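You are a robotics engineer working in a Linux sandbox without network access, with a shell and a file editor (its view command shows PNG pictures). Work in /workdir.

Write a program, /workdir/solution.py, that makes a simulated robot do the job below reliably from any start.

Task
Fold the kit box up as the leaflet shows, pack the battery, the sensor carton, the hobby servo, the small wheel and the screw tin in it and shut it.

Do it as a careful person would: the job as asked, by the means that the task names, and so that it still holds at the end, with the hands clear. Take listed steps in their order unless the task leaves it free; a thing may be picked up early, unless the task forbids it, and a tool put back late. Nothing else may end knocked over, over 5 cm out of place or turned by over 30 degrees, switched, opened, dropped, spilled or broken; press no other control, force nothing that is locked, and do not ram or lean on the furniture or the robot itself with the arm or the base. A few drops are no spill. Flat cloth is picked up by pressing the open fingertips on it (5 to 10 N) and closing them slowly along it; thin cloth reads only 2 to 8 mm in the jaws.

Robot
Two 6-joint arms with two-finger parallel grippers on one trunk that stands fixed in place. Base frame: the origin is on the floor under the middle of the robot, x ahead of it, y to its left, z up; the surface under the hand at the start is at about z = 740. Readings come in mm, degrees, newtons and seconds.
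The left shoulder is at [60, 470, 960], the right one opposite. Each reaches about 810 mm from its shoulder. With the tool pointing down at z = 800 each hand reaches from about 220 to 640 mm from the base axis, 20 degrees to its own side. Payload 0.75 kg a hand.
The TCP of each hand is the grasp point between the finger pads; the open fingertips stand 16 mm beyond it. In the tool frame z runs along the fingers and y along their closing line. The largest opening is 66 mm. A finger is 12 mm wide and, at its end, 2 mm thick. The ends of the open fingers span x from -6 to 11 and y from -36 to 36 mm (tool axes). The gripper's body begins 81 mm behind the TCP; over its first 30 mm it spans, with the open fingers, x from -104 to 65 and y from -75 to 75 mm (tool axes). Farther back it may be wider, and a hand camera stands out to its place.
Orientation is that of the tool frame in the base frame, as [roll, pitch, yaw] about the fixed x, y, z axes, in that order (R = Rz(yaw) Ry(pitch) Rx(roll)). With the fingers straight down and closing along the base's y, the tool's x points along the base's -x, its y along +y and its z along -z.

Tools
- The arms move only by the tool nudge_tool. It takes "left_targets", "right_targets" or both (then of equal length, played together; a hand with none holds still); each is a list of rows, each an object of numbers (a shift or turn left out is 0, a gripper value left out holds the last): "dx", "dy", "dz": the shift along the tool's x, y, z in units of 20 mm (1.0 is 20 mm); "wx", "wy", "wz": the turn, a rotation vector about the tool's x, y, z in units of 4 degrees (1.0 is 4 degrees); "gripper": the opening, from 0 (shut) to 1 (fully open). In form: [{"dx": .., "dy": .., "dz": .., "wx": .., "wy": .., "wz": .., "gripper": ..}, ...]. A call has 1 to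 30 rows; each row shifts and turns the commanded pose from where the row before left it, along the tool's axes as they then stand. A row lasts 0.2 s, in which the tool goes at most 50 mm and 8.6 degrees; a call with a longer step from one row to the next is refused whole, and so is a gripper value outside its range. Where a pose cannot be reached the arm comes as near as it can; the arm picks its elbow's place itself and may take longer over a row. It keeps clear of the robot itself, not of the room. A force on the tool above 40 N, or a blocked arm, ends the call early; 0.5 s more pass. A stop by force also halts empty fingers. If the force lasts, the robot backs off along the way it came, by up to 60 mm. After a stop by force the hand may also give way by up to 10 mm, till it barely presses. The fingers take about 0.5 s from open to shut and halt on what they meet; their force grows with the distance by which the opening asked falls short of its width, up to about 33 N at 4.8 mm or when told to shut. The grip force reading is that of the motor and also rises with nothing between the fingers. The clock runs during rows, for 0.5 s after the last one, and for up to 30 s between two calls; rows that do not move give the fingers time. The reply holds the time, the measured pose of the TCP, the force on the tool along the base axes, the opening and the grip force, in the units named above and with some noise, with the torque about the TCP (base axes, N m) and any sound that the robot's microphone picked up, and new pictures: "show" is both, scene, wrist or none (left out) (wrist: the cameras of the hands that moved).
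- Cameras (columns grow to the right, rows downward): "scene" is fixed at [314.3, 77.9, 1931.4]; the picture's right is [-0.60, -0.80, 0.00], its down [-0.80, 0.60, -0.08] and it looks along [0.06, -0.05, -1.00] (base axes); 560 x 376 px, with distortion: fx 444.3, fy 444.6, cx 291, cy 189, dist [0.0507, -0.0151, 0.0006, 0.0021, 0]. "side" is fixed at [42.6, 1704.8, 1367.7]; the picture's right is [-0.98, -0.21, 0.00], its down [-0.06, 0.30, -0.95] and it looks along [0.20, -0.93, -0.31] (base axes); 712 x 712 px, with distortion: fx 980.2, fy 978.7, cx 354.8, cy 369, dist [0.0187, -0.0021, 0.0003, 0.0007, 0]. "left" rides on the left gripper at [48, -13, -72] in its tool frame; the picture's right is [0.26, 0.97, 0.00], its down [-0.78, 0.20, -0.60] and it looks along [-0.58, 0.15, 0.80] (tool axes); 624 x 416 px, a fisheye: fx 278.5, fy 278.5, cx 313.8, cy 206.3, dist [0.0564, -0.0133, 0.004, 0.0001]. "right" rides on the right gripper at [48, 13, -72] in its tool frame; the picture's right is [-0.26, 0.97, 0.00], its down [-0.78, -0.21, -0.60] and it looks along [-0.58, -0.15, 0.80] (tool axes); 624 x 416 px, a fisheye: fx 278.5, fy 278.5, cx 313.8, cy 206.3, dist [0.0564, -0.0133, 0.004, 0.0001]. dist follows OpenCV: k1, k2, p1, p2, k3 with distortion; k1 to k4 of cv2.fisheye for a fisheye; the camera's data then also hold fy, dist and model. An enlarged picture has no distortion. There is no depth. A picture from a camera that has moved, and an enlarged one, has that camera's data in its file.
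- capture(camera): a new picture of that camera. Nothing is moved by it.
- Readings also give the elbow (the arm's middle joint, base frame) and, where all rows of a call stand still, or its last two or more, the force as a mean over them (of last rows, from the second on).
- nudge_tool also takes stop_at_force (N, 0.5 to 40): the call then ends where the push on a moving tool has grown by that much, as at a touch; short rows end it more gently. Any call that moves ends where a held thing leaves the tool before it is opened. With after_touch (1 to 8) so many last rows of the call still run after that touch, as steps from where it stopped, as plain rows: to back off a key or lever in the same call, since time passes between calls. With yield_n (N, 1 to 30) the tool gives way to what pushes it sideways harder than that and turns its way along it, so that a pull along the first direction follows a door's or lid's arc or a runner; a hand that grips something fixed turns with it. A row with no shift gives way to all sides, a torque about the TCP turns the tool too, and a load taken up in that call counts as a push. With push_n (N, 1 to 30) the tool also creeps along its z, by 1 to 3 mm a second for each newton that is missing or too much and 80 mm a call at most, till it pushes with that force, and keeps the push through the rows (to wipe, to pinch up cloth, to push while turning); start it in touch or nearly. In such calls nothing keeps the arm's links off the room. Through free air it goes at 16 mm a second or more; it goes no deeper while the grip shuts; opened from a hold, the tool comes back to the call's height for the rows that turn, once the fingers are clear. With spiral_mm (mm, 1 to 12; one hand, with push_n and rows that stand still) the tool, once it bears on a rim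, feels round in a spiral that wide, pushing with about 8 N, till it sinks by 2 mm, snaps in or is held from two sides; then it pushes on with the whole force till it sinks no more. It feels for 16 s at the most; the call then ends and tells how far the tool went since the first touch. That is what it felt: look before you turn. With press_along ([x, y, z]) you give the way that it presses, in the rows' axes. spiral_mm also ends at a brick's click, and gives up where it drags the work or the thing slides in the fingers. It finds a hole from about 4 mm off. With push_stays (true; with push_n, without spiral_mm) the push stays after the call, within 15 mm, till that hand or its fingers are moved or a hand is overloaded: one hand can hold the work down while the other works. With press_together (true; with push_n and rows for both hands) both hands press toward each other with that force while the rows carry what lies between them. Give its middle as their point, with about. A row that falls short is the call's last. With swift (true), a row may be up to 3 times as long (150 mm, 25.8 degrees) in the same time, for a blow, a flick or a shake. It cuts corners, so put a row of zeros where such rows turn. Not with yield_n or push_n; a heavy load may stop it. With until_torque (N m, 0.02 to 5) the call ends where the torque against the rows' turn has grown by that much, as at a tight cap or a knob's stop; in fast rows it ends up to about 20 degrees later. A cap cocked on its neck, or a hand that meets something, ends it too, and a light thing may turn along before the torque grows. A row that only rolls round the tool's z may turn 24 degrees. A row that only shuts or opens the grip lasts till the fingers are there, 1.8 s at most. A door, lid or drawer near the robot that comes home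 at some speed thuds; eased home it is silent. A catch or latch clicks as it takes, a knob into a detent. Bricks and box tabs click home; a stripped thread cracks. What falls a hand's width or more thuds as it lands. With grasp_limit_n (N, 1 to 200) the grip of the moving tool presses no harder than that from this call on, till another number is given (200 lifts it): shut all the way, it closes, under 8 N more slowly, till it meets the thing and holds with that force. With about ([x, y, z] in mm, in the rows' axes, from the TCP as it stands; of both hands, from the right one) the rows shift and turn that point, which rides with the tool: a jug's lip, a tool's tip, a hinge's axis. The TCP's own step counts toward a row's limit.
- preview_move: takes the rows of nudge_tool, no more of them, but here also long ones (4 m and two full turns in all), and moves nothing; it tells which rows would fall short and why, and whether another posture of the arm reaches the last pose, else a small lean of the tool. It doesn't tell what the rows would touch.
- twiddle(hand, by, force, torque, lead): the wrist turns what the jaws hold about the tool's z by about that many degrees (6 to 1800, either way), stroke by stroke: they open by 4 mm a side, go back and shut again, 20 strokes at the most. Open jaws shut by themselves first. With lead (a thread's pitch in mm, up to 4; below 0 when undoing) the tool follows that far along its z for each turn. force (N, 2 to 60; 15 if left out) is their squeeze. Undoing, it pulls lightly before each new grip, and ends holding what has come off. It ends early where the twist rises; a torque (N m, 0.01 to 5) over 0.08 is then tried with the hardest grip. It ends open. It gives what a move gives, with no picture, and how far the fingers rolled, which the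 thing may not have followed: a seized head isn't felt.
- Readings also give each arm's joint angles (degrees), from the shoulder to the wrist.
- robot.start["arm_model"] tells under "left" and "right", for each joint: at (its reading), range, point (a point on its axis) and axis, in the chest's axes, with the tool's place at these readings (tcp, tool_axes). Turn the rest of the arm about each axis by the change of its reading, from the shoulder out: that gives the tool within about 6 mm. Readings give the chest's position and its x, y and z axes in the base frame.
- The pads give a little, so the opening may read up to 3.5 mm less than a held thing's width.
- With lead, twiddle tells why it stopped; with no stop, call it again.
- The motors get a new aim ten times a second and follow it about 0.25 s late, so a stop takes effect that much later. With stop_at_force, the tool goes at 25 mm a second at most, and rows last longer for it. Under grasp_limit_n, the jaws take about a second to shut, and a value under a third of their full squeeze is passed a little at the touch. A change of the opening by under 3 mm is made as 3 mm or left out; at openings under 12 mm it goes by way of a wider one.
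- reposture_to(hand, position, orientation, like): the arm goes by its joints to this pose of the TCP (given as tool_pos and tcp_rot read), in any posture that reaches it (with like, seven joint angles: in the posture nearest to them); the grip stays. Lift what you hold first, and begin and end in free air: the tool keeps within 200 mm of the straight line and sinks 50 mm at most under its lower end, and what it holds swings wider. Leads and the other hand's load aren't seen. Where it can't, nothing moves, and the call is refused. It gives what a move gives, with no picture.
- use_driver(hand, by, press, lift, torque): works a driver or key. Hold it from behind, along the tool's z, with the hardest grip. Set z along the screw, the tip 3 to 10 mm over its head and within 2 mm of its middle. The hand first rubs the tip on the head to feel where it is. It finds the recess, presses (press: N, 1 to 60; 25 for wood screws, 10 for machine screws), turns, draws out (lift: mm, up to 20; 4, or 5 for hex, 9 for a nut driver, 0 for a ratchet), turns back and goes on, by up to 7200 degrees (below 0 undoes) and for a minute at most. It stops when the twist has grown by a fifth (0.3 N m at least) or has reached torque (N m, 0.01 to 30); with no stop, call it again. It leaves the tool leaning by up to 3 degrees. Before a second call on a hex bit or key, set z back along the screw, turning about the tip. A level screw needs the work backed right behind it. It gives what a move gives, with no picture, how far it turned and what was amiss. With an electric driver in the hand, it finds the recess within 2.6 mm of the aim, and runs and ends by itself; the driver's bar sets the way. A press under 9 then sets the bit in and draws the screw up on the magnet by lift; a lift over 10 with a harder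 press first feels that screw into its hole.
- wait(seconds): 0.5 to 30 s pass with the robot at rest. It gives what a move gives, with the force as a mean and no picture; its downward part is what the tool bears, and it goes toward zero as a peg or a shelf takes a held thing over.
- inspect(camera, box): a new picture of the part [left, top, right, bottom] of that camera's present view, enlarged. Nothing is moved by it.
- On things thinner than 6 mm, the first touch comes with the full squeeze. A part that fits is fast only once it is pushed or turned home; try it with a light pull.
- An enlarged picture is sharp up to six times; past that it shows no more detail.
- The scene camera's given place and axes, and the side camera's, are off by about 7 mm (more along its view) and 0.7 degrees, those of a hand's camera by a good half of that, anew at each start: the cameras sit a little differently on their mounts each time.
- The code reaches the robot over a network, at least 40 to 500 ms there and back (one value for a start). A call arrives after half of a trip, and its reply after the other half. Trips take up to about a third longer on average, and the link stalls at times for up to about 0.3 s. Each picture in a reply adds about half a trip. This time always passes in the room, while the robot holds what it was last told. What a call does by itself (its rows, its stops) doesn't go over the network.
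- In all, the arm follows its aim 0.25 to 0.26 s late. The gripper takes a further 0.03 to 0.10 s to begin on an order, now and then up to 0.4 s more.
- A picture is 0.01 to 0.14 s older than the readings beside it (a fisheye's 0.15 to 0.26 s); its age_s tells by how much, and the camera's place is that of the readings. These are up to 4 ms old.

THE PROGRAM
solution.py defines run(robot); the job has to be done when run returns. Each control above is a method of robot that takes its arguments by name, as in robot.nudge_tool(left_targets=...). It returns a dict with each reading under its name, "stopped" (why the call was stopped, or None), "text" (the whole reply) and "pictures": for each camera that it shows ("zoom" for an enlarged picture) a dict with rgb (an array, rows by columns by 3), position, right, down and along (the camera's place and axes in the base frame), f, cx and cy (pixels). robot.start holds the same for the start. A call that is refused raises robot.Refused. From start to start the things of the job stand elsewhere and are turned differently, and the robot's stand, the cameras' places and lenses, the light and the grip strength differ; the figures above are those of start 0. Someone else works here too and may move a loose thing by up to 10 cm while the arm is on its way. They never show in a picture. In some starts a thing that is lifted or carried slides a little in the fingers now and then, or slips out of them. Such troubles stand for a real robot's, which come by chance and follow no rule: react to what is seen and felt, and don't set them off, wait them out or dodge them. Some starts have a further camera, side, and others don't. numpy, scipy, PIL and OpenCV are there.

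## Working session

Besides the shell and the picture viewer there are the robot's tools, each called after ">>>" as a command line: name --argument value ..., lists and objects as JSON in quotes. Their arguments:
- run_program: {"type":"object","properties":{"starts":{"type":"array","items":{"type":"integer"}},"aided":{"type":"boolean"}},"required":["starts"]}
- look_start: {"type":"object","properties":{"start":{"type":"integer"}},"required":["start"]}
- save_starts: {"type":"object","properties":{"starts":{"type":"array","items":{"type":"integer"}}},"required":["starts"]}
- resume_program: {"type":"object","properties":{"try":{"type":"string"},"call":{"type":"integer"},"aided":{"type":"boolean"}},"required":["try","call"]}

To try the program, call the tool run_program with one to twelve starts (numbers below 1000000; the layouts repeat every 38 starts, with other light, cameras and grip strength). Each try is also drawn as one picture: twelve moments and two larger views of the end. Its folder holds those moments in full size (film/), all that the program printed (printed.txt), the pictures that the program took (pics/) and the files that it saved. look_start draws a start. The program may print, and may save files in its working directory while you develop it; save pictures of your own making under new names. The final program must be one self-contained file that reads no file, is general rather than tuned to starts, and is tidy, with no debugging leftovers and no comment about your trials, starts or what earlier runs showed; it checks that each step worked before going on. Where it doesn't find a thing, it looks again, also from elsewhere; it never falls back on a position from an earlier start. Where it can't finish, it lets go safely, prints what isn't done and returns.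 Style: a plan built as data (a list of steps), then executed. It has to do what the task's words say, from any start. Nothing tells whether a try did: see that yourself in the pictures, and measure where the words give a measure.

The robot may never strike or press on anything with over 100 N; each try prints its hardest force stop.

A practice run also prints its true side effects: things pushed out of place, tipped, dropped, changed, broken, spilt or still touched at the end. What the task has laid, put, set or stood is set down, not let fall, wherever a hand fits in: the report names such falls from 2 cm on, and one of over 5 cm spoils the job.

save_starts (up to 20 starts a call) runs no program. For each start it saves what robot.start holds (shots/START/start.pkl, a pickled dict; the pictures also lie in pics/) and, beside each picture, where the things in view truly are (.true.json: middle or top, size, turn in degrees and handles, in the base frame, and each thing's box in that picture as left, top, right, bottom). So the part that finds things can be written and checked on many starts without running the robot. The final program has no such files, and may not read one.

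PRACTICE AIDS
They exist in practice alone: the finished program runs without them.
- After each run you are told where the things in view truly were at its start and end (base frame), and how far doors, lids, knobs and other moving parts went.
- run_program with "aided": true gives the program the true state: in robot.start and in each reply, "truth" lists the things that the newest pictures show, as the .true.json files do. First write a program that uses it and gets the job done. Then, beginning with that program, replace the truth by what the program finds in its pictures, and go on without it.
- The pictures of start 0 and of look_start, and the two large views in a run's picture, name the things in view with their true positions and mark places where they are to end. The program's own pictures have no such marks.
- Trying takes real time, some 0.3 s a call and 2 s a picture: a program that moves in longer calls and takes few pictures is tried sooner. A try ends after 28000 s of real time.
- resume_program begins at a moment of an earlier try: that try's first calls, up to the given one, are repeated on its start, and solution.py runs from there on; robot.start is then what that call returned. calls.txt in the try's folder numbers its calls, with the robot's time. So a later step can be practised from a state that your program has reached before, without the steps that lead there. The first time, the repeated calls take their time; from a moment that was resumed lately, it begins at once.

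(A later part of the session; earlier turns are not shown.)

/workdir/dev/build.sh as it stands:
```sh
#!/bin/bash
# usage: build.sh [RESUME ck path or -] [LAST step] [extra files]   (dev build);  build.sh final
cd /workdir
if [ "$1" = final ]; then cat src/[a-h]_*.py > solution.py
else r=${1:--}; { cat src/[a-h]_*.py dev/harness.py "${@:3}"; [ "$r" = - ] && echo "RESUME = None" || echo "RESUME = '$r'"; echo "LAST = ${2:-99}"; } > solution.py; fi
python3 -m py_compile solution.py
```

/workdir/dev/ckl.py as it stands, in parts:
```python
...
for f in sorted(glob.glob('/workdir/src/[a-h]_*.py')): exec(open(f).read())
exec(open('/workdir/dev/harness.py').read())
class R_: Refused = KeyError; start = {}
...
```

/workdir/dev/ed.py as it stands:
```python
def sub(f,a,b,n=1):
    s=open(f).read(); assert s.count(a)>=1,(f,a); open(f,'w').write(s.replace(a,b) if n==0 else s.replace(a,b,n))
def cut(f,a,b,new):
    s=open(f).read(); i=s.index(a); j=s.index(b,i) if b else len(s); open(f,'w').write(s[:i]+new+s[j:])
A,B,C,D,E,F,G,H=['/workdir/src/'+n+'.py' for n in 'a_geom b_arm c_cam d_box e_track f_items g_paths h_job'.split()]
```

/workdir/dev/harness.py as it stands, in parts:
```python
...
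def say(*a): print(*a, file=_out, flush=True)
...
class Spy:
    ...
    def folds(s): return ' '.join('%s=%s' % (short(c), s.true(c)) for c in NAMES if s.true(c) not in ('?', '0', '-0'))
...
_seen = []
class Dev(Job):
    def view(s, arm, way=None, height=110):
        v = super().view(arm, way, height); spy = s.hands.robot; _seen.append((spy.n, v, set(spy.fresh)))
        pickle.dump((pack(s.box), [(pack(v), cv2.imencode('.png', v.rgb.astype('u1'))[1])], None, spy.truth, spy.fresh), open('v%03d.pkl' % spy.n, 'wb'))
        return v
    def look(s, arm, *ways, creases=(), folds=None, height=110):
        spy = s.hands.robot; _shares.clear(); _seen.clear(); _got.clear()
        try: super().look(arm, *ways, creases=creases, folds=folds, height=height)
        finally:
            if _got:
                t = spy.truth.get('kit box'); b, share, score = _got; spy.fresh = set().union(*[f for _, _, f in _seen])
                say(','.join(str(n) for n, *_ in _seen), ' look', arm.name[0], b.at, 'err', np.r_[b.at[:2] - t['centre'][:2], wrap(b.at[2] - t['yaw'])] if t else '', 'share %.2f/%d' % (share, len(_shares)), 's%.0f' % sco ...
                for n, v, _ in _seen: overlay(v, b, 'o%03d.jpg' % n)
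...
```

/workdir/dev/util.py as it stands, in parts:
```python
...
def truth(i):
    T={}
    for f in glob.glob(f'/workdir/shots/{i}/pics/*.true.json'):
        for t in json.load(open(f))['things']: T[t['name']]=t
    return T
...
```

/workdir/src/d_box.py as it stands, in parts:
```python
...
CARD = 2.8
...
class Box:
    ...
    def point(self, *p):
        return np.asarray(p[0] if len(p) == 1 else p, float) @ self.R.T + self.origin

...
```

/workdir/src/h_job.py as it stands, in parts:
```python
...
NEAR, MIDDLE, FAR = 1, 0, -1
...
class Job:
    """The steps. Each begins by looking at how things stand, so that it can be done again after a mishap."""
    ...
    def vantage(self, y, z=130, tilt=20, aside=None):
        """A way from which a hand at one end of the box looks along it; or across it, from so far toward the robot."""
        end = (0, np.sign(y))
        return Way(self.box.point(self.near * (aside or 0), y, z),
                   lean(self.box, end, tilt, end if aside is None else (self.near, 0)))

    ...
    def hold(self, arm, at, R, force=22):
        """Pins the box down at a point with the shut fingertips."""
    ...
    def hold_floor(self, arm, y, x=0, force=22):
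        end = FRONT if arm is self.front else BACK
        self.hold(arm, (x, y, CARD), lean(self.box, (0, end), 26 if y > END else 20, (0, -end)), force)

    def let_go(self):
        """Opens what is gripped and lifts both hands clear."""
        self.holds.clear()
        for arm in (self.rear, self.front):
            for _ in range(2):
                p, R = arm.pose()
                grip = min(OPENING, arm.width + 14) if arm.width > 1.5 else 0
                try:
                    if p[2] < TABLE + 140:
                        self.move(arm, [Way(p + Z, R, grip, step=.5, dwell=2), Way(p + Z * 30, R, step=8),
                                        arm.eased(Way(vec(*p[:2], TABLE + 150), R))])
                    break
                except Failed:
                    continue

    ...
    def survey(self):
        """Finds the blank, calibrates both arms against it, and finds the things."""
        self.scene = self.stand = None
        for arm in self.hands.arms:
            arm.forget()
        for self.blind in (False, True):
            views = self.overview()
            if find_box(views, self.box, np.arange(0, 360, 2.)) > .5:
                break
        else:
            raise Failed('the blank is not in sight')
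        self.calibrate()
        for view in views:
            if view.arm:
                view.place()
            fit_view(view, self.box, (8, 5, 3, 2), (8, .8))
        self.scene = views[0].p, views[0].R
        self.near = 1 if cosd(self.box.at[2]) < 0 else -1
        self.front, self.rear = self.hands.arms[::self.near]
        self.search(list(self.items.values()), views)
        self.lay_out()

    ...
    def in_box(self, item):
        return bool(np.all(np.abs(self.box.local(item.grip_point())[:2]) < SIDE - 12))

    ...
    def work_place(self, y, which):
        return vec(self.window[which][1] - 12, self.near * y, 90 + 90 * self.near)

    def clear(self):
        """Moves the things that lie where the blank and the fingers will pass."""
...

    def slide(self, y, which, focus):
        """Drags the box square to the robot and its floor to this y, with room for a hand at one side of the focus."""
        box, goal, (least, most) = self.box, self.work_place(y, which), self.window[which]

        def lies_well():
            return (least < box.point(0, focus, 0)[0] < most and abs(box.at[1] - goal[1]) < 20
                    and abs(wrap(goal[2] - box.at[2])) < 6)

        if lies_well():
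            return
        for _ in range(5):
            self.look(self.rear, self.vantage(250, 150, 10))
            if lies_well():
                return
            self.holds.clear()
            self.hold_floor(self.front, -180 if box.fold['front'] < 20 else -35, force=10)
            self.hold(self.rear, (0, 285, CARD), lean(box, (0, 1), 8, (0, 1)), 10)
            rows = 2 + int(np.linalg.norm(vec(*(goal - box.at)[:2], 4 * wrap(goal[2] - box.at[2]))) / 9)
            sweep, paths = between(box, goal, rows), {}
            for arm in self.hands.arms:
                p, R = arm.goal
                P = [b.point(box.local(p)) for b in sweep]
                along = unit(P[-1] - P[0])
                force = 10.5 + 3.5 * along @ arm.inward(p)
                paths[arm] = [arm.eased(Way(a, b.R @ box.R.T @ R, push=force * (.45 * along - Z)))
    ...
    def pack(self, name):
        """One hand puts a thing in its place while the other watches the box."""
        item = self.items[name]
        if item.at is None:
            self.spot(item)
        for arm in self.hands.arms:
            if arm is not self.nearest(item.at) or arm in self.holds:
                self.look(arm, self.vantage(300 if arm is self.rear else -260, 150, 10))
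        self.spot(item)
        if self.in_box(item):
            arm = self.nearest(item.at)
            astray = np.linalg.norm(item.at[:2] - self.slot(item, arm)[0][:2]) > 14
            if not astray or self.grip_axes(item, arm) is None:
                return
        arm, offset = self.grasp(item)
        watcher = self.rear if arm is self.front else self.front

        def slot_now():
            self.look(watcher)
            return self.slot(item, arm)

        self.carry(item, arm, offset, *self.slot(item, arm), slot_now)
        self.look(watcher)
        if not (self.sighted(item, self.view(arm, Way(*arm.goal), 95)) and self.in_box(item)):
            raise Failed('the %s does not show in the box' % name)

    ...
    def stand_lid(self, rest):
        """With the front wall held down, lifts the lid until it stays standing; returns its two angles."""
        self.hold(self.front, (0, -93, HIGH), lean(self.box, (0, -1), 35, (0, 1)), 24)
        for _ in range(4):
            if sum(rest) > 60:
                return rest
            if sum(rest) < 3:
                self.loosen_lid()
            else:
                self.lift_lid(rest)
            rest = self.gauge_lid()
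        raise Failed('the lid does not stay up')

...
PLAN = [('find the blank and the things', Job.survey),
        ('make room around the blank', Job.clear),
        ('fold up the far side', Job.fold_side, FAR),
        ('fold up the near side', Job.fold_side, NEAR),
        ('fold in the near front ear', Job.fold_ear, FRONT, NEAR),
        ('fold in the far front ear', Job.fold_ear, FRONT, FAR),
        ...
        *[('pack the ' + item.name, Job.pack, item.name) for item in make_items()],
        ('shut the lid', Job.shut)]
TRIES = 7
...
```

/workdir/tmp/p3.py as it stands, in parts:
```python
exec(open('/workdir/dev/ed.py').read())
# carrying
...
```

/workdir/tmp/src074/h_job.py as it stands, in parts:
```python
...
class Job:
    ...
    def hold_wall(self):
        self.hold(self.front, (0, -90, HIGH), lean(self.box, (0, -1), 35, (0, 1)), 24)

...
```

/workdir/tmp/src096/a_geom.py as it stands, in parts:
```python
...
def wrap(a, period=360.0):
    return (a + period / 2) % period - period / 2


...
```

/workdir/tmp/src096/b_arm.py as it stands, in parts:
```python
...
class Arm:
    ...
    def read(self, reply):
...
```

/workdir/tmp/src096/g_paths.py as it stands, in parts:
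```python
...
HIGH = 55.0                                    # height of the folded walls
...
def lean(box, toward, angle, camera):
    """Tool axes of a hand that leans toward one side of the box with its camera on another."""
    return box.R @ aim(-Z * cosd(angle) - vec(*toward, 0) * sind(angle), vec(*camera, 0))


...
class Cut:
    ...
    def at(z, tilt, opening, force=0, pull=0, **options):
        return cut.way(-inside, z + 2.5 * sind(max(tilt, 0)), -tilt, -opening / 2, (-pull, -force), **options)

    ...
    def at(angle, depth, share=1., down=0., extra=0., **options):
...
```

```bash
cd /workdir; python3 - <<'E'
exec(open('/workdir/dev/ed.py').read())
sub(H, "for self.blind in (False, True):", "for self.blind, least in ((False, .55), (True, .4)):")
sub(H, "np.arange(0, 360, 2.)) > .5:", "np.arange(0, 360, 2.)) > least:")
E
cat src/g_paths.py | sed -n 1,312p
```

```text
# ---------------------------------------------------------------- paths that fold card
# A crease keeps about 0.6 of the angle at which it was held, so each is bent well past its goal.

LID = LID_END - END - WALL
HIGH = 55.0                                    # height of the folded walls
KEEPS = .6


def polar(r, angle):
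    return r * vec(cosd(angle), sind(angle))


def lean(box, toward, angle, camera):
    """Tool axes of a hand that leans toward one side of the box with its camera on another."""
    return box.R @ aim(-Z * cosd(angle) - vec(*toward, 0) * sind(angle), vec(*camera, 0))


def finger_reach(R, sign, toward, height=None):
    """How far a finger stands out from its tip's inner edge in a direction: at the tip, or at a height over it."""
    edges = np.array([(x, sign * y, 0) for x in (4.9, -4.9) for y in (0, 2.5)]) @ R.T
    if height is not None:
        slopes = np.array([(x, sign * y, -1) for x in (.21, -.35) for y in (.09, .42)]) @ R.T
        edges = edges + slopes * ((height - edges[:, 2]) / slopes[:, 2])[:, None]
    return (edges @ toward).max()


def touching(p, R, force=0, **options):
    """The way at which the lowest corner of the shut fingertips lies on a level face at p."""
    return Way(p + R[:, 0] * 4.85 * np.clip(R[2, 0] / .2, -1, 1), R, 0, -Z * force, **options)


def moment(length, angle, rest=0):
    """What a crease of this length takes to bend, N mm."""
    return length * max(1.05, .67 + .0065 * angle) * np.clip((angle - rest) / (10 + .7 * rest), 0, 1)


class Cut:
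    """The upright plane across a crease that lies on the table; u points outward, the fingers close along it."""

    def __init__(self, box, at, out, camera, pitch=0):
        self.origin, self.u, self.camera = box.point(*at, 0), box.R @ vec(*out, 0), box.R @ vec(*camera, 0)
        self.upright = aim(-Z * cosd(pitch) - self.camera * sind(pitch), self.camera)
        self.corner = 4.85 * np.tan(np.radians(pitch))

    def v(self, u, z):
        return self.u * u + Z * z

    def R(self, tilt):
        return rot(np.cross(Z, self.u) * tilt) @ self.upright

    def way(self, u, z, tilt, half, push=(0, 0), **options):
        """The hand leans outward by tilt; the point (u, z) lies outward of the fingertips' middle by half."""
        R = self.R(tilt)
        p = self.origin + self.v(u - half * cosd(tilt), z + half * sind(tilt)) - R[:, 2] * self.corner
        return Way(p, R, push=self.v(*push), **options)

    def over(self, u, z=105, back=20):
        """A way from which the hand looks along the crease."""
        return Way(self.origin + self.v(u, z) + self.camera * back, self.upright)

    def finger(self, arm, side):
        """Where the outer (1) or the inner (-1) fingertip is, as (u, z)."""
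        p, R = arm.pose()
        p = p + R[:, 1] * np.sign(R[:, 1] @ self.u) * side * arm.width / 2 + R[:, 2] * self.corner - self.origin
        return vec(p @ self.u, p[2])

    def bent(self, arm):
        """The angle of a panel that lies against the outer finger."""
        u, z = self.finger(arm, 1) + (1.5, -CARD / 2)
        return np.degrees(np.arctan2(z, u) + np.arcsin(CARD / 2 / np.hypot(u, z)))


def pinch_ways(cut, width, rest, turn, landed=8.5):
    """One fingertip pins the card inside the crease, the other grips the panel's cut edge and swings it up."""
    inside, rise, wide = 8.5, width * sind(rest), min(OPENING, width + 15)

    def at(z, tilt, opening, force=0, pull=0, **options):
        return cut.way(-inside, z + 2.5 * sind(max(tilt, 0)), -tilt, -opening / 2, (-pull, -force), **options)

    def span(tilt):
        return landed * cosd(tilt) + np.sqrt(width ** 2 - (rise + landed * sind(tilt)) ** 2)

    land = [at(12 + rise, -2, wide, grip=wide), at(5, -2, wide, step=4), at(CARD, -2, wide, 24, step=1)]
    swing = [at(CARD, -2, span(0), 29, 4, grip=span(0) - 13, step=3, dwell=4), at(CARD, 4, span(4) - 1, 29, 4, step=4),
             at(CARD, turn, span(turn) - 3, 27, 6, step=7, dwell=5), at(CARD, turn, span(turn) - 3, 12, 3, dwell=1),
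             at(CARD + 2, turn * .8, wide, grip=wide, step=5), at(10, turn / 2, wide, step=8), at(45, 0, wide)]
    return land, swing


def bend_ways(cut, width, length, rest, most, press, drag):
    """The outer finger pushes a raised panel over by its edge, then by its face; and the way back.

    It also drags along the crease, by a share of its push, lest the box turn about the hand that pins it."""
    def way(q, push=(0, 0), **options):
        way = cut.way(*q, 4, OPENING / 2, push, **options)
        way.push += cut.camera * drag * min(0, push[0])
        return way

    def at(angle, depth, share=1., down=0., extra=0., **options):
        under, M = vec(0, CARD / 2) + polar(CARD / 2, angle - 90), moment(length, angle, rest)
        if angle <= 90:
            inward = max(M / width, np.interp(angle, (35, 60), (6, 0)))
            q = under + polar(width, angle) - (0, depth)
            push = vec(-inward, max(0, M / width - inward * sind(angle)) * cosd(angle) - down)
        else:
            q = under + polar(width - depth, angle)
            push = (polar(1, angle + 90) - polar(min(.5, (angle - 90) / 100), angle)) * M / (width - depth)
        return way(q, push * share + polar(extra, angle + 90), **options)

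    depth = min(14, width * sind(rest) - 1)
    u, z = polar(width, min(rest, 90)) - (0, depth)
    bend = [way((u + 7, z + depth + 15), grip=OPENING), way((u + 7, z + 3), step=10), way((u + 6, z), step=3),
            at(rest, depth, step=2.5, dwell=1)]
    for angle in np.linspace(rest, most, int((most - rest) / 7) + 2)[1:]:
        bend.append(at(angle, np.interp(angle, (55, 90), (depth, 14)),
                       down=np.interp(angle, (45, 65), (0, 4 * (depth < 13))), step=8))
    if press:
        bend.append(at(most + 1, 14, extra=press, step=.25))
    end = KEEPS * most
    back = [at(angle, 14, .8 * (angle - end) / (most - end), step=12) for angle in np.linspace(most, end, 7)[1:]]
    u = max(0, width * cosd(end)) + 10
    return bend, back + [way((u, width - 14), step=10), way((u, width + 25))]


def square_ways(cut):
    """The outer finger nudges a wall that leans outward upright."""
    def at(u, z, force=0, **options):
        return cut.way(u, z, 4, OPENING / 2, (-force, 0), **options)
    return [at(18, 72, grip=OPENING), at(18, 38, step=12), at(-2, 38, 3, step=4, dwell=4), at(10, 38, step=4),
            at(12, 75)]


def ear_ways(box, side, end, rest, most=148, r=44., height=14.):
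    """One finger sweeps a side wall's ear inward, low down; and the way back."""
    R = Cut(box, (0, 0), (side, 0), (0, end), 20).R(6)
    sign = np.sign(R[:, 1] @ box.R[:, 0] * side)

    def finger(p, opening, **options):
        return Way(p - R[:, 1] * sign * opening / 2, R, opening, **options)

    def at(angle, opening, share, off=0., **options):
        ahead = box.R @ vec(-side * cosd(angle), -end * sind(angle), 0)
        reach = max(finger_reach(R, sign, ahead), finger_reach(R, sign, ahead, 50 - height))
        p = box.point(side * (SIDE - r * sind(angle)), end * (EAR + r * cosd(angle)), height)
        push = ahead * share * moment(47, angle + 45) / r
        return finger(p - ahead * (reach + CARD / 2 + off), opening, push=push, **options)

    outside = box.point(side * (SIDE + 54), end * (EAR + np.interp(rest, (-62, -45), (2, 30))), height)
    bend = [finger(outside + Z * 65, OPENING), finger(outside, OPENING),
            finger(box.point(side * (SIDE + 25), end * (EAR + 34), height), OPENING, step=10)]
    bend += [at(a, np.interp(a, (10, 70), (OPENING, 30)), 1, step=9) for a in np.linspace(0, most, 14)]
    last = KEEPS * most - 5
    back = [at(a, 30, .9 * (a - last) / (most - last), step=14) for a in np.linspace(most, last, 5)[1:]]
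    clear = at(last, 30, 0, 8)
    return bend, back + [clear, Way(clear.p + Z * 60, R)]


def inner_point(front, over, r, off=0.):
    """A point on the inner wall's outer face, r from its crease; over: the sum of the two upper creases."""
    return (vec(0, CARD / 2) + polar(WALL, front) + polar(6.7, front + over / 2) + polar(r, front + over)
            + polar(CARD / 2 + off, front + over - 90))


def raise_ways(cut, rise):
    """The outer finger pushes front wall and inner wall up together by the raised far edge."""
    def at(u, z, push=(0, 0), tilt=4, **options):
        return cut.way(u, z, tilt, OPENING / 2, push, **options)

    length, depth = 109., min(12, rise - .5)
    ways = [at(length + 8, rise + 35, grip=OPENING), at(length + 8, rise - depth + 3, step=10),
            at(length + 7, rise - depth, step=3), at(length, rise - depth, (-6, 0), step=2.5, dwell=2)]
    for angle in np.linspace(np.degrees(rise / length), 60, 8)[1:]:
        inward = np.interp(angle, (20, 50), (6, 3))
        push = -inward, (2 - inward * sind(angle)) / cosd(angle) - 2 * (angle > 35)
        q = polar(length, angle) - (0, np.interp(angle, (35, 60), (depth, 12)))
        ways.append(at(*q, push, step=5 if angle < 15 else 8))
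    for front, over, tilt in ((70, 10, 6), (85, 15, 10), (88, 25, 14), (88, 40, 18)):
        past = front + over > 90
        r = 50 - 14 * past
        q = inner_point(front, over, r) - (0, 14 * (not past))
        ways.append(at(*q, polar(230 / (r + 6 + WALL * cosd(over)), front + over + 90), tilt, step=10))
    ways[-1].dwell = 8
    return ways + [at(10, 85, tilt=10, step=14), at(50, 85, step=14), at(80, 80, step=14), at(80, 130)]


def roll_ways(cut, front, over, r=38.):
    """The inner finger rolls the inner wall over the ears while the outer one backs the front wall."""
    def at(front, over, tilt, force, opening=None, off=0., **options):
        angle = front + over
        q = inner_point(front, over, r, off) if angle > 90 else inner_point(front, over, 50.1, off) - (0, 50.1 - r)
        q = q + (2.3, -1) if angle < 155 else q
        opening = opening or (2 - q[0]) / cosd(tilt)
        return cut.way(*q, tilt, -opening / 2, polar(force, angle + 90), grip=opening, **options)

    def behind(front, force=0, off=0., **options):
        q = polar(38, front) + polar(CARD / 2 + off, front - 90) + (0, CARD / 2)
        return cut.way(*q, 45, OPENING / 2, polar(force, front + 90), grip=OPENING, **options)

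    if over < 55:
        first = at(front, over, 24, 0, OPENING, 9)
        ways = [Way(first.p + Z * 40, first.R, OPENING), first, at(front, over, 24, 1, OPENING, step=4)]
        ways += [at(a, b, 24, force, opening, step=step, dwell=2 * (b in (55, 92))) for a, b, force, opening, step in (
            (68, over + 8, 2.5, OPENING, 10), (82, 35, 3.5, OPENING, 10), (88, 55, 6, OPENING, 8),
            (88, 75, 8, OPENING, 7), (88, 92, 10, 60, 7), (89, 110, 10, None, 5)) if a >= front and b > over]
    else:
        first = behind(front, 0, 6, step=10)
        ways = [Way(first.p + cut.v(45, 45), first.R, OPENING), first, behind(65, 3, step=5), behind(78, 5, step=5),
                behind(88, 6, step=5, dwell=2), at(89, 92, 30, 3, step=7), at(89, 110, 22, 5, step=5)]
    return ways + [at(90, 135, 16, 8, step=5, dwell=2), at(90, 155, 8, 4, step=5), at(90, 170, 0, 0, step=4, dwell=1)]


def clamp_way(cut, tilt, z, lift=0):
    """The fingers shut on the double wall; leaning outward, they draw the inner wall up."""
    return cut.way(-3.3, z, tilt, 0, (0, lift), grip=0, step=4, dwell=5)


def lid_point(back, lid, r, off=0.):
    """A point (y, z) on the lid's middle plane, r from its crease and off toward its inner side."""
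    return vec(END, CARD / 2) + polar(WALL, back) + polar(r, back + lid) + polar(off, back + lid + 90)


def lid_angle(height, eye, flap):
    """The lid's angle at which the eye (y, z) sees the flap's edge at a height over the front wall's foot."""
    lids = np.arange(85, 44, -1.)
    y, z = np.array([lid_point(90, lid, LID) + polar(43.4, 90 + lid + flap) - eye for lid in lids]).T
    return np.interp(height, eye[1] - z * (END + eye[0]) / y, lids)


def loosen_ways(box, near, most=56):
    """The lid is lifted by its flap and put back, after which its edge stands clear of the table."""
    cut = Cut(box, (0, 0), (0, 1), (near, 0))

    def at(angle, **options):
        q = lid_point(angle / 2, angle / 2, LID) + polar(22, 90 + angle / 4)
        return cut.way(*q, -angle / 4, 0, **options)

    grasp = [Way(at(0).p + Z * 60, at(0).R, 54), at(0, step=10), at(0, grip=0, dwell=6)]
    lift = [at(angle, step=14) for angle in np.linspace(0, most, 6)[1:]]
    free = at(most * KEEPS, grip=60, dwell=2)
    return grasp, lift, [at(most * KEEPS, step=14), free, Way(free.p + box.R @ vec(0, 10, 70), at(0).R, step=14)]


def lid_way(box, near, back, lid, r, opening=0, push=(0, 0), off=0., **options):
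    """The leading fingertip lies on the lid r from its crease; or, while the lid overhangs, its flank on the edge."""
    R = Cut(box, (0, 0), (0, 1), (near, 0)).R(30)
    rear = np.sign(R[:, 1] @ box.R[:, 1])
    ahead = box.R @ vec(0, *polar(1, max(back + lid, 85) + 90))
    if back + lid > 85 or opening:
        p = box.point(0, *lid_point(back, lid, r, -CARD / 2)) - ahead * (finger_reach(R, -rear, ahead) + off)
    else:
        p = box.point(0, *lid_point(back, lid, LID + 1, -CARD / 2)) - Z * (LID - r)
        p = p - ahead * (finger_reach(R, -rear, ahead, LID - r) + off)
    if lid > 60:
        opening = min(opening, (END + 2.5 - box.local(p)[1]) / cosd(30))
    return Way(p + R[:, 1] * rear * opening / 2, R, opening, box.R @ vec(0, *push), **options)


def lift_ways(at, rest):
    """The shut fingers push the lid up by its edge, on the widest arc, so that the back wall rises first; and back."""
    r = LID - min(25, lid_point(*rest, LID)[1] - 9)
    first = at(*rest, r, off=32)
    up = [Way(first.p + Z * 90, first.R, 0), first, at(*rest, r, off=16, step=6),
          at(*rest, r, 0, (-3, 0), off=5, step=3, dwell=2)]
    for angle in np.linspace(sum(rest), 90, 13)[1:]:
        push = np.interp(angle, (30, 60), (-3, -1.5)), np.interp(angle, (10, 30), (.7, 0))
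        up.append(at(angle * .85, angle * .15, r, 0, push, max(0, 6 - angle / 4), step=8 if angle < 20 else 16))
    up += [at(back, lid, r, 0, polar(1.5, back + lid + 90), step=12)
           for back, lid in ((86, 16), (90, 26), (90, 40), (90, 55))]
    return up, [at(75, 45, r, step=16), at(60, 35, r, step=16), at(60, 35, r, off=65)]


def lower_ways(at, rest):
    """One finger pushes the standing lid over, low down, till the other backs the back wall; and a little farther."""
    first = at(*rest, 45, OPENING, off=25 + max(0, LID * cosd(sum(rest))))
    over = [Way(first.p + Z * 150, first.R, OPENING), first, at(*rest, 45, OPENING, (-1, 0), step=10),
            at(90, max(32, rest[1]), 45, OPENING, (-4.5, 0), step=6, dwell=3)]
    down = [at(90, lid, r, OPENING, polar(3.8, 180 + lid) - (1, 0), step=4)
            for lid, r in ((45, 52), (57, 56), (65, 57))]
    return over + down[:2], down[2]


def tuck_ways(cut, flap, lid, r=30., opening=43.):
    """The outer finger bends the flap in under the half-shut lid; the inner one, on the lid, then takes both down."""
    def at(lid, flap, force=0., down=0., off=0., **options):
        angle = 90 + lid + flap
        y, z = lid_point(90, lid, LID) + polar(r, angle) + polar(CARD / 2 + off, angle - 90)
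        return cut.way(-y, z, 31, opening / 2, (-force, -down), grip=opening, **options)

    near = [at(lid, flap, off=30), at(lid, flap, step=6)]
    near.insert(0, Way(near[0].p + cut.v(30, 0), near[0].R, opening, dwell=1))
    bend = [at(lid, flap + t * (106 - flap), 2 + 8 * t, step=4, dwell=4 * (t == 1)) for t in (.25, .5, .75, 1)]
    return near, bend + [at(a, min(106, 183 - a), 10, 2, step=5, dwell=2 * (a == 81)) for a in (73, 77, 81)]


def press_way(cut, lid, tilt=-5, force=0., opening=56., **options):
    """The inner fingertip lies on the lid near its front edge."""
    y, z = lid_point(90, lid, LID - 38, -CARD / 2)
    return cut.way(-y, z, tilt, -opening / 2, (0, -force), grip=opening, **options)


def rake_ways(p, to, R):
    """The shut fingertips press on the top of a thing; and draw it along, the hand coming upright as it goes."""
    along, upright = unit(to - p), aim(-Z, R[:, 0])
    turn = rotvec(upright @ R.T)
    land = [touching(p + along * 20 + Z * 45, R), touching(p + Z * 20, R, step=10), touching(p + Z * 6, R, step=6),
            touching(p, R, 9, step=1.5, dwell=1)]
    drag = [touching(p + (to - p) * t - Z / 2, rot(turn * t) @ R, 9, step=10) for t in (.04, .35, .7, 1)]
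    for way in drag:
        way.push = way.push + 4 * along
    return land, drag + [touching(to + Z * 3, upright, step=1), touching(to + Z * 45, upright, step=12)]
```

```bash
cd /workdir; python3 - <<'E'
exec(open('/workdir/dev/ed.py').read())
sub(H, '''    def let_go(self):''', '''    def hold_wall(self, force):
        self.hold(self.front, (0, -93, HIGH), lean(self.box, (0, -1), 35, (0, 1)), force)

    def let_go(self):''')
sub(H, "        self.hold(self.front, (0, -93, HIGH), lean(self.box, (0, -1), 35, (0, 1)), 24)\n", "        self.hold_wall(24)\n")
cut(H, "    def slide(self, y, which, focus):", "            self.hold(self.rear, (0, 285, CARD)", '''    def slide(self, y, which, focus, slack=0):
        """Drags the box square to the robot and its floor to this y, with room for a hand at one side of the focus."""
        box, goal, (least, most) = self.box, self.work_place(y, which), self.window[which]

        def lies_well():
            return (least - slack < box.point(0, focus, 0)[0] < most + slack and abs(box.at[1] - goal[1]) < 20 + slack
                    and abs(wrap(goal[2] - box.at[2])) < 6 + slack / 3)

        if lies_well():
            return
        for _ in range(5):
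            self.look(self.rear, self.vantage(250, 150, 10))
            if lies_well():
                return
            self.holds.clear()
            if any(item.at is not None and self.in_box(item) for item in self.items.values()):
                self.hold_wall(10)
            else:
                self.hold_floor(self.front, -180 if box.fold['front'] < 20 else -35, force=10)
''')
sub(H, '''        item = self.items[name]
        if item.at is None:''', '''        item = self.items[name]
        self.slide(10, MIDDLE, 0, 22)
        if item.at is None:''')
sub(H, """        ('shut the lid', Job.shut)]""", """        ('slide the box back if it was pushed', Job.slide, 10, MIDDLE, 0, 22),
        ('shut the lid', Job.shut)]""")
sub('/workdir/dev/harness.py', "class Dev(Job):\n", "class Dev(Job):\n    blind = False\n")
E
cat dev/ckl.py; for r in runs/08[0-9]_start*; do [ -f $r/out.txt ] && echo $r $(grep -h "== 20 \|== 15 " $r/out.txt | cut -d' ' -f1); done | awk 'NF>1' | tail -30
```

```text
# load a checkpoint offline: job = ck('073_start1/ck_208.pkl')
import glob, os
os.chdir('/workdir/tmp')
for f in sorted(glob.glob('/workdir/src/[a-h]_*.py')): exec(open(f).read())
exec(open('/workdir/dev/harness.py').read())
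class R_: Refused = KeyError; start = {}
def ck(path):
    job, i = load(R_(), path); job.__class__ = Job; return job
runs/080_start30 174 234
runs/080_start31 199 250
runs/080_start33 186 242
runs/081_start17 232
runs/082_start17 232
runs/083_start112 174 227
runs/083_start34 162 226
runs/083_start35 203 251
runs/083_start37 209 277
runs/083_start76 183 230
runs/083_start77 213 278
runs/083_start79 192 245
runs/083_start81 169 216
runs/083_start82 212 279
runs/083_start84 181 230
runs/083_start92 214 270
runs/083_start93 187 236
runs/084_start17 232
runs/085_start116 190 242
runs/085_start118 195 255
runs/085_start121 197 258
runs/085_start123 186 238
runs/085_start124 201 253
runs/085_start127 205 305
runs/085_start128 194 269
runs/085_start129 217 273
runs/085_start132 174 241
runs/085_start139 184 236
runs/085_start143 173 235
runs/089_start116 190
```

```bash
cd /workdir; ls runs/085_start1{18,21}/ck_*; cat > dev/x24.py <<'E'

def shove(job):
    """deliberately displaces the box, then lets the ordinary step bring it back"""
    w = job.work_place; spy = job.hands.robot
    for d in ((20, -95, 14), (-5, 90, -18)):
        job.work_place = lambda y, which: w(y, which) + d
        win = job.window[MIDDLE]; job.window[MIDDLE] = (win[0] + d[0], win[1] + d[0])
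        try: job.slide(10, MIDDLE, 0)
        except Failed as e: say('shove failed', e)
        del job.work_place; job.window[MIDDLE] = win
        job.let_go(); say('SHOVED', job.box.at, spy.truth['kit box']['centre'], spy.truth['kit box']['yaw'])
        job.slide(10, MIDDLE, 0, 22); say('BACK', job.box.at, spy.truth['kit box']['centre'], spy.truth['kit box']['yaw'], spy.folds())
Dev.shove = shove
PLAN[20] = ('shove', shove)
E
dev/build.sh 085_start118/ck_255.pkl 99 dev/x24.py
```

```text
runs/085_start118/ck_0.pkl
runs/085_start118/ck_107.pkl
runs/085_start118/ck_115.pkl
runs/085_start118/ck_12.pkl
runs/085_start118/ck_120.pkl
runs/085_start118/ck_145.pkl
runs/085_start118/ck_166.pkl
runs/085_start118/ck_190.pkl
runs/085_start118/ck_195.pkl
runs/085_start118/ck_207.pkl
runs/085_start118/ck_225.pkl
runs/085_start118/ck_235.pkl
runs/085_start118/ck_245.pkl
runs/085_start118/ck_255.pkl
runs/085_start118/ck_290.pkl
runs/085_start118/ck_41.pkl
runs/085_start118/ck_70.pkl
runs/085_start118/ck_76.pkl
runs/085_start118/ck_81.pkl
runs/085_start118/ck_86.pkl
runs/085_start118/ck_99.pkl
runs/085_start121/ck_0.pkl
runs/085_start121/ck_105.pkl
runs/085_start121/ck_113.pkl
runs/085_start121/ck_12.pkl
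runs/085_start121/ck_121.pkl
runs/085_start121/ck_131.pkl
runs/085_start121/ck_156.pkl
runs/085_start121/ck_178.pkl
runs/085_start121/ck_192.pkl
runs/085_start121/ck_197.pkl
runs/085_start121/ck_209.pkl
runs/085_start121/ck_228.pkl
runs/085_start121/ck_238.pkl
runs/085_start121/ck_248.pkl
runs/085_start121/ck_258.pkl
runs/085_start121/ck_293.pkl
runs/085_start121/ck_38.pkl
runs/085_start121/ck_66.pkl
runs/085_start121/ck_72.pkl
runs/085_start121/ck_87.pkl
runs/085_start121/ck_92.pkl
```

>>> resume_program --try "085_start118" --call 255 --aided true

```text
start 118: the program ran to its end; ended at 1481 s after 167 calls; force stops 6, the hardest at 48 N; side effects: kit box lid is still touched; picture: runs/098_start118/film.png
truly, at the start (base frame, mm): kit box middle [440.0, 23.0, 741.0], turned -165.0 degrees; battery middle [399.0, 322.0, 749.0], turned 169.0 degrees; kit box inside top [441.0, 21.0, 743.0], turned -165.0 degrees; sensor carton middle [635.0, 277.0, 750.0], turned 82.0 degrees; hobby servo middle [523.0, 360.0, 750.0], turned -159.0 degrees; small wheel middle [310.0, -393.0, 750.0], turned 103.0 degrees; screw tin middle [403.0, -504.0, 750.0], turned -69.0 degrees; kit box inner wall middle [392.0, 199.0, 741.0], turned to -0.0 degrees (shut 90.0, open 0.0); kit box right back ear middle [358.0, -126.0, 741.0], turned to 0.0 degrees (shut 90.0, open 0.0); kit box wall top middle [400.0, 171.0, 741.0], turned to -0.0 degrees (shut 90.0, open 0.0); kit box right lid wing middle [400.0, -242.0, 741.0], turned to 0.0 degrees (shut 90.0, open 0.0); kit box front wall middle [408.0, 142.0, 741.0], turned to -0.0 degrees (shut 90.0, open 0.0); kit box left front ear middle [522.0, 172.0, 741.0], turned to -0.0 degrees (shut 90.0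, open 0.0); kit box back wall middle [472.0, -96.0, 741.0], turned to -0.0 degrees (shut 90.0, open 0.0); kit box lid middle [503.0, -210.0, 741.0], turned to 0.0 degrees (shut 90.0, open 0.0); kit box right front ear middle [294.0, 110.0, 741.0], turned to -0.0 degrees (shut 90.0, open 0.0)
truly, at the end (base frame, mm): kit box middle [431.0, 138.0, 741.0], turned -161.0 degrees; battery middle [407.0, 125.0, 752.0], turned -158.0 degrees; kit box inside top [432.0, 137.0, 743.0], turned -161.0 degrees; sensor carton middle [448.0, 204.0, 753.0], turned 109.0 degrees; hobby servo middle [382.0, 173.0, 753.0], turned -161.0 degrees; small wheel middle [483.0, 105.0, 753.0], turned -165.0 degrees; screw tin middle [416.0, 79.0, 753.0], turned 42.0 degrees; kit box lid flap middle [417.0, 180.0, 933.0], turned to 53.9 degrees (shut 90.0, open 0.0); kit box lid middle [443.0, 103.0, 864.0], turned to 39.7 degrees (shut 90.0, open 0.0); kit box wall top middle [401.0, 227.0, 795.0], turned to 83.3 degrees (shut 90.0, open 0.0); kit box left lid wing middle [516.0, 147.0, 854.0], turned to 99.1 degrees (shut 90.0, open 0.0); kit box right lid wing middle [350.0, 90.0, 854.0], turned to 76.8 degrees (shut 90.0, open 0.0); kit box inner wall middle [402.0, 223.0, 769.0], turned to 95.9 degrees (shut 90.0, open 0.0); kit box front wall middle [400.0, 230.0, 768.0], turned to 89.5 degrees (shut 90.0, open 0.0); kit box right front ear middle [342.0, 206.0, 769.0], turned to 89.8 degrees (shut 90.0, open 0.0); kit box left front ear middle [460.0, 247.0, 768.0], turned to 89.6 degrees (shut 90.0, open 0.0)
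truly, parts that move: kit box inner wall turns from 90 (shut) to 0 (open) degrees: -0 at the start, -0 to 100 on the way, 95.9 at the end; kit box right back ear turns from 90 (shut) to 0 (open) degrees: 0 at the start, -73.3 to 159.5 on the way, 93.5 at the end; kit box wall top turns from 90 (shut) to 0 (open) degrees: -0 at the start, -0.3 to 96.6 on the way, 83.3 at the end; kit box right lid wing turns from 90 (shut) to 0 (open) degrees: 0 at the start, 0 to 160.3 on the way, 76.8 at the end; kit box front wall turns from 90 (shut) to 0 (open) degrees: -0 at the start, -0.1 to 90.6 on the way, 89.5 at the end; kit box left front ear turns from 90 (shut) to 0 (open) degrees: -0 at the start, -76 to 149.1 on the way, 89.6 at the end; kit box back wall turns from 90 (shut) to 0 (open) degrees: -0 at the start, -0.2 to 90.8 on the way, 90.6 at the end; kit box lid turns from 90 (shut) to 0 (open) degrees: 0 at the start, -0.3 to 40.3 on the way, 39.7 at the end
Trouble trying to shut the lid: the lid is not where the hand should hold it
Trouble trying to shut the lid: stopped in row 27 (left hand): the force on the tool passed its limit at 44 N (the readings are from after the stop); the commanded pose is now the measured one
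Trouble trying to shut the lid: stopped in row 27 (left hand): the force on the tool passed its limit at 47 N (the readings are from after the stop); the commanded pose is now the measured one
Trouble trying to shut the lid: stopped in row 27 (left hand): the force on the tool passed its limit at 46 N (the readings are from after the stop); the commanded pose is now the measured one
Trouble trying to shut the lid: stopped in row 27 (left hand): the force on the tool passed its limit at 48 N (the readings are from after the stop); the commanded pose is now the measured one
Trouble trying to shut the lid: stopped in row 27 (left hand): the force on the tool passed its limit at 46 N (the readings are from after the stop); the commanded pose is now the measured one
Trouble trying to shut the lid: stopped in row 27 (left hand): the force on the tool passed its limit at 47 N (the readings are from after the stop); the commanded pose is now the measured one
```

```bash
cd /workdir; cut -c1-200 runs/098_start118/out.txt | head -75
```

```text
255 == 20 shove t=836
256  look r [408.7  23.1 178.4] err [-0.3  0.1  0.4] share 0.74/1   | 
258    miss [3.8 0.  2.1] l [  4 -89  60] F[ 4 -4 20] w0 | r [ -2 248 153] F[-2 -1  0] w66
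259    miss [ 4.2 -0.4  0.3] l [  4 -89  60] F[ 4 -2 17] w0 | r [  4 281   4] F[ 1  1 11] w0
261  look r [440.2 -84.3 190.4] err [ 2.2 -0.3  0.4] share 0.73/9   | 
262    miss [ 1.7 -1.8  1.1] l [  2 -91  59] F[ 1 -3 15] w0 | r [-13 248 152] F[-2  0 -2] w66
263    miss [ 3.9 -1.9 -0.7] l [  2 -91  59] F[ 0 -1 14] w0 | r [  4 280   3] F[1 0 7] w0
265  look r [433.2 -89.9 192.4] err [ 2.2 -0.9  0.4] share 0.70/1   | 
266    miss [ 2.4 -1.7  1.4] l [  2 -91  59] F[ 2 -6 17] w0 | r [-15 243 152] F[ 0  0 -2] w66
267    miss [ 4.1 -0.5 -0.8] l [  2 -91  59] F[ 2 -4 17] w0 | r [  4 281   2] F[1 0 8] w0
269  look r [434.7 -89.9 192.5] err [ 2.7 -0.9  0.5] share 0.66/1   | 
270    miss [ 0.6 -2.6  0.8] l [  1 -92  59] F[ 2 -6 19] w0 | r [-12 244 152] F[ 0  0 -1] w66
271    miss [ 4.8 -1.2 -0.7] l [  1 -92  59] F[ 0 -3 15] w0 | r [  5 280   3] F[0 0 9] w0
273  look r [435.6 -90.6 192.7] err [ 2.6 -0.6  0.7] share 0.67/1   | 
274    miss [ 2.3 -1.   1.7] l [  2 -90  59] F[ 2 -4 19] w0 | r [-10 243 153] F[-1  1 -2] w66
275    miss [ 4.1 -0.9 -0.9] l [  2 -90  59] F[ 2 -4 16] w0 | r [  4 281   2] F[ 1  1 10] w0
shove failed the box does not follow the hands
277   peek trouble front=90 top=84 inner=95 flap=64 Rfe=90 Rw=95 Lfe=90 Lw=100
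SHOVED [438. -85. 194.] [434.0, -90.0, 741.0] -168.0
280  look r [435.5 -90.4 192.8] err [ 1.5 -0.4  0.8] share 0.71/1   | 
281    miss [ 1. -2.  1.] l [  1 -91  59] F[ 2 -7 19] w0 | r [ -8 242 153] F[0 0 1] w66
282    miss [ 4.4 -1.5 -0.8] l [  1 -91  59] F[ 2 -5 18] w0 | r [  4 280   2] F[2 0 9] w0
284  look r [412.2 -26.8 184.9] err [1.2 1.2 0.9] share 0.61/9   | 
BACK [412.2 -26.8 184.9] [411.0, -28.0, 741.0] -176.0 front=90 top=84 inner=95 Rs=91 Rfe=90 Rw=95 Ls=91 Lfe=90
285  look r [411.5 -28.4 184.9] err [ 0.5 -0.4  0.9] share 0.67/1   | 
286    miss [ 3.1 -1.8  1.5] l [  3 -91  59] F[ 2 -2 16] w0 | r [ -2 246 154] F[2 0 0] w66
287    miss [ 4.4 -0.  -0.1] l [  3 -91  59] F[ 1 -2 15] w0 | r [  4 282   3] F[ 0  1 14] w0
289  look r [397.6  41.2 172.1] err [-1.4  0.2  1.1] share 0.63/9   | 
290    miss [4.7 1.4 2.5] l [  5 -88  60] F[ 6 -3 20] w0 | r [ 62 186 154] F[-1 -1 -2] w66
291    miss [3.5 0.3 0.8] l [  5 -88  60] F[ 5 -2 17] w0 | r [  4 282   4] F[ 0  0 11] w0
293  look r [399.9  89.  164.1] err [0.9 0.  1.1] share 0.70/9   | 
294   peek trouble front=90 top=84 inner=95 Rs=91 Rfe=90 Rw=81 Ls=91 Lfe=90
SHOVED [399.9  89.  164.1] [399.0, 89.0, 741.0] 163.0
296  look r [399.6  89.3 164. ] err [0.6 0.3 1. ] share 0.71/1   | 
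297    miss [ 1.9 -2.1  0.6] l [  2 -91  58] F[ 2 -2 17] w0 | r [  0 249 153] F[ 2  3 -1] w66
298    miss [1.4 2.  0.8] l [  2 -92  58] F[ 0 -2 14] w0 | r [  1 284   4] F[ 1  3 14] w0
300  look r [396.1  12.8 176.9] err [ 1.1 -0.2  0.9] share 0.71/9   | 
BACK [396.1  12.8 176.9] [395.0, 13.0, 741.0] 176.0 front=90 top=84 inner=95 Rs=91 Rfe=90 Ls=91 Lfe=90 Lw=99
300 == 21 shut the lid t=963
301,302  look r [394.9   7.7 176.5] err [-0.1 -5.3  0.5] share 0.77/2 s222 back=3(?) lid=-3(?) | front=90 top=84 inner=95 flap=64 Rs=91 Rfe=90 Rbe=92 Ls=91 Lfe=90 Lbe=88
304  look l [394.8  11.5 177. ] err [-0.2 -1.5  1. ] share 0.76/1   | 
306    miss [ 4.6 -3.4  0.5] l [  5 -92  58] F[ 2 -1 24] w0 | r [  1 378 191] F[0 1 1] w66
307    miss [ 1.5 -2.6  1.4] l [  4 -92  58] F[ 2 -2 27] w0 | r [  1 330  25] F[ 0 -1  2] w2
311,312  look r [396.    9.2 176.8] err [ 1.  -2.8 -0.2] share 0.74/2 s209 back=11(?) lid=-2(?) | front=90 top=84 inner=95 flap=65 Rs=91 Rfe=90 Rbe=92 Ls=91 Lfe=90 Lbe=87
315    miss [ -1.  -10.4  40.8] l [   5 -106   55] F[  8 -15  36] w0 | r [ -1 -42 187] F[10 14 22] w0
318,319  look r [401.    9.4 177.8] err [ 2.  -3.6 -0.2] share 0.77/18 s244 back=42(?) lid=17(?) | front=90 top=84 inner=95 flap=65 Rs=89 Rfe=90 Rbe=94 Rw=77 Ls=90 Lfe=90
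321    miss [-0.1 -9.9 39. ] l [   8 -111   53] F[  6 -11  36] w0 | r [  0 -42 185] F[ 9 14 22] w1
324,325  look r [404.6  10.2 178.6] err [ 1.6 -3.8  0.6] share 0.62/18 s244 back=44(?) lid=16(?) | front=90 top=84 inner=95 flap=65 Rs=89 Rfe=90 Rbe=94 Rw=77 Ls=90 Lfe=90
328    miss [-0.4 -3.6  6.2] l [  43 -125    4] F[-3  0  2] w0 | r [ 0 75 76] F[3 5 8] w66
330    miss [-2.9 -2.9 10.5] l [   2 -137   84] F[-2  1 -2] w0 | r [-3 69 75] F[ 4  7 11] w63
331  look l [408.7  32.7 179.8] err [-0.3 -1.3  0.8] share 0.78/9   | 
332   GAP inf lid=45(40)
333    miss [-4.9 -6.2 17.5] l [   4 -192   50] F[ 0 -1  1] w66 | r [ 1 89 74] F[ 3  7 18] w63
334  look l [410.   35.1 180. ] err [-0.  -1.9 -0. ] share 0.78/1   | 
335   GAP inf lid=45(40)
336    miss [-5.7 -7.7 24.6] l [   4 -192   51] F[-1  0  1] w66 | r [ 1 90 73] F[ 5 10 23] w63
337  look l [411.3  37.1 180.1] err [ 0.3 -1.9  0.1] share 0.84/1   | 
338   GAP inf lid=45(40)
339    miss [ -7.7 -10.3  31.9] l [   3 -192   48] F[0 0 2] w66 | r [ 1 89 72] F[ 6 11 26] w64
340  look l [412.8  39.6 180.3] err [ 0.8 -1.4  0.3] share 0.80/1   | 
341   GAP inf lid=45(40)
341 TROUBLE the lid is not where the hand should hold it ['shut', 'lower_lid']
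341    at l [   4 -193   50] F[-1  0  2] w66 | r [ 2 91 72] F[ 3  5 26] w64
342   peek trouble front=90 top=84 inner=95 back=91 lid=40 Rfe=90 Rbe=98 Lbe=98 Lw=99
348   found again [411.6  50.3 180.1]
349,350  look r [413.3  48.7 179.6] err [ 1.3 -2.3 -0.4] share 0.72/18 s171 back=42(?) lid=13(18) | front=90 top=84 inner=95 lid=18 flap=64 Rfe=90 Rw=77 Lfe=90 Lw=99
351  look l [412.5  50.4 180.3] err [ 0.5 -0.6  0.3] share 0.71/1   | 
353    miss [ 0.9 -1.   1.9] l [  1 -90  60] F[ 1 -2 29] w0 | r [  3 381 187] F[0 1 1] w66
355 TROUBLE stopped in row 27 (left hand): the force on the tool passed its limit at 44 N (the readings are from after the stop); the commanded pose is now the measured one ['shut', 'stand_lid', 'lift
355    at l [  -2 -101   59] F[ 0 -1  4] w0 | r [ -3 -35 184] F[-3 -1  5] w0
356   peek trouble front=90 top=84 inner=95 lid=40 flap=64 Rfe=90 Rw=77 Lfe=90 Lw=99
361   found again [410.9  75.1 188.8]
362,363  look r [419.   74.9 187.7] err [ 8.  -0.1 -0.3] share 0.73/18 s45 back=42(?) lid=9(17) | front=90 top=84 inner=95 lid=17 flap=53 Rfe=90 Rw=77 Ls=90 Lfe=90 Lw=99
364  look l [412.3  74.5 189. ] err [ 1.3 -0.5  1. ] share 0.74/1   | 
366    miss [-0.1 -0.2  2.4] l [  0 -89  60] F[ 0 -1 30] w0 | r [  4 381 187] F[-1  1  0] w66
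```

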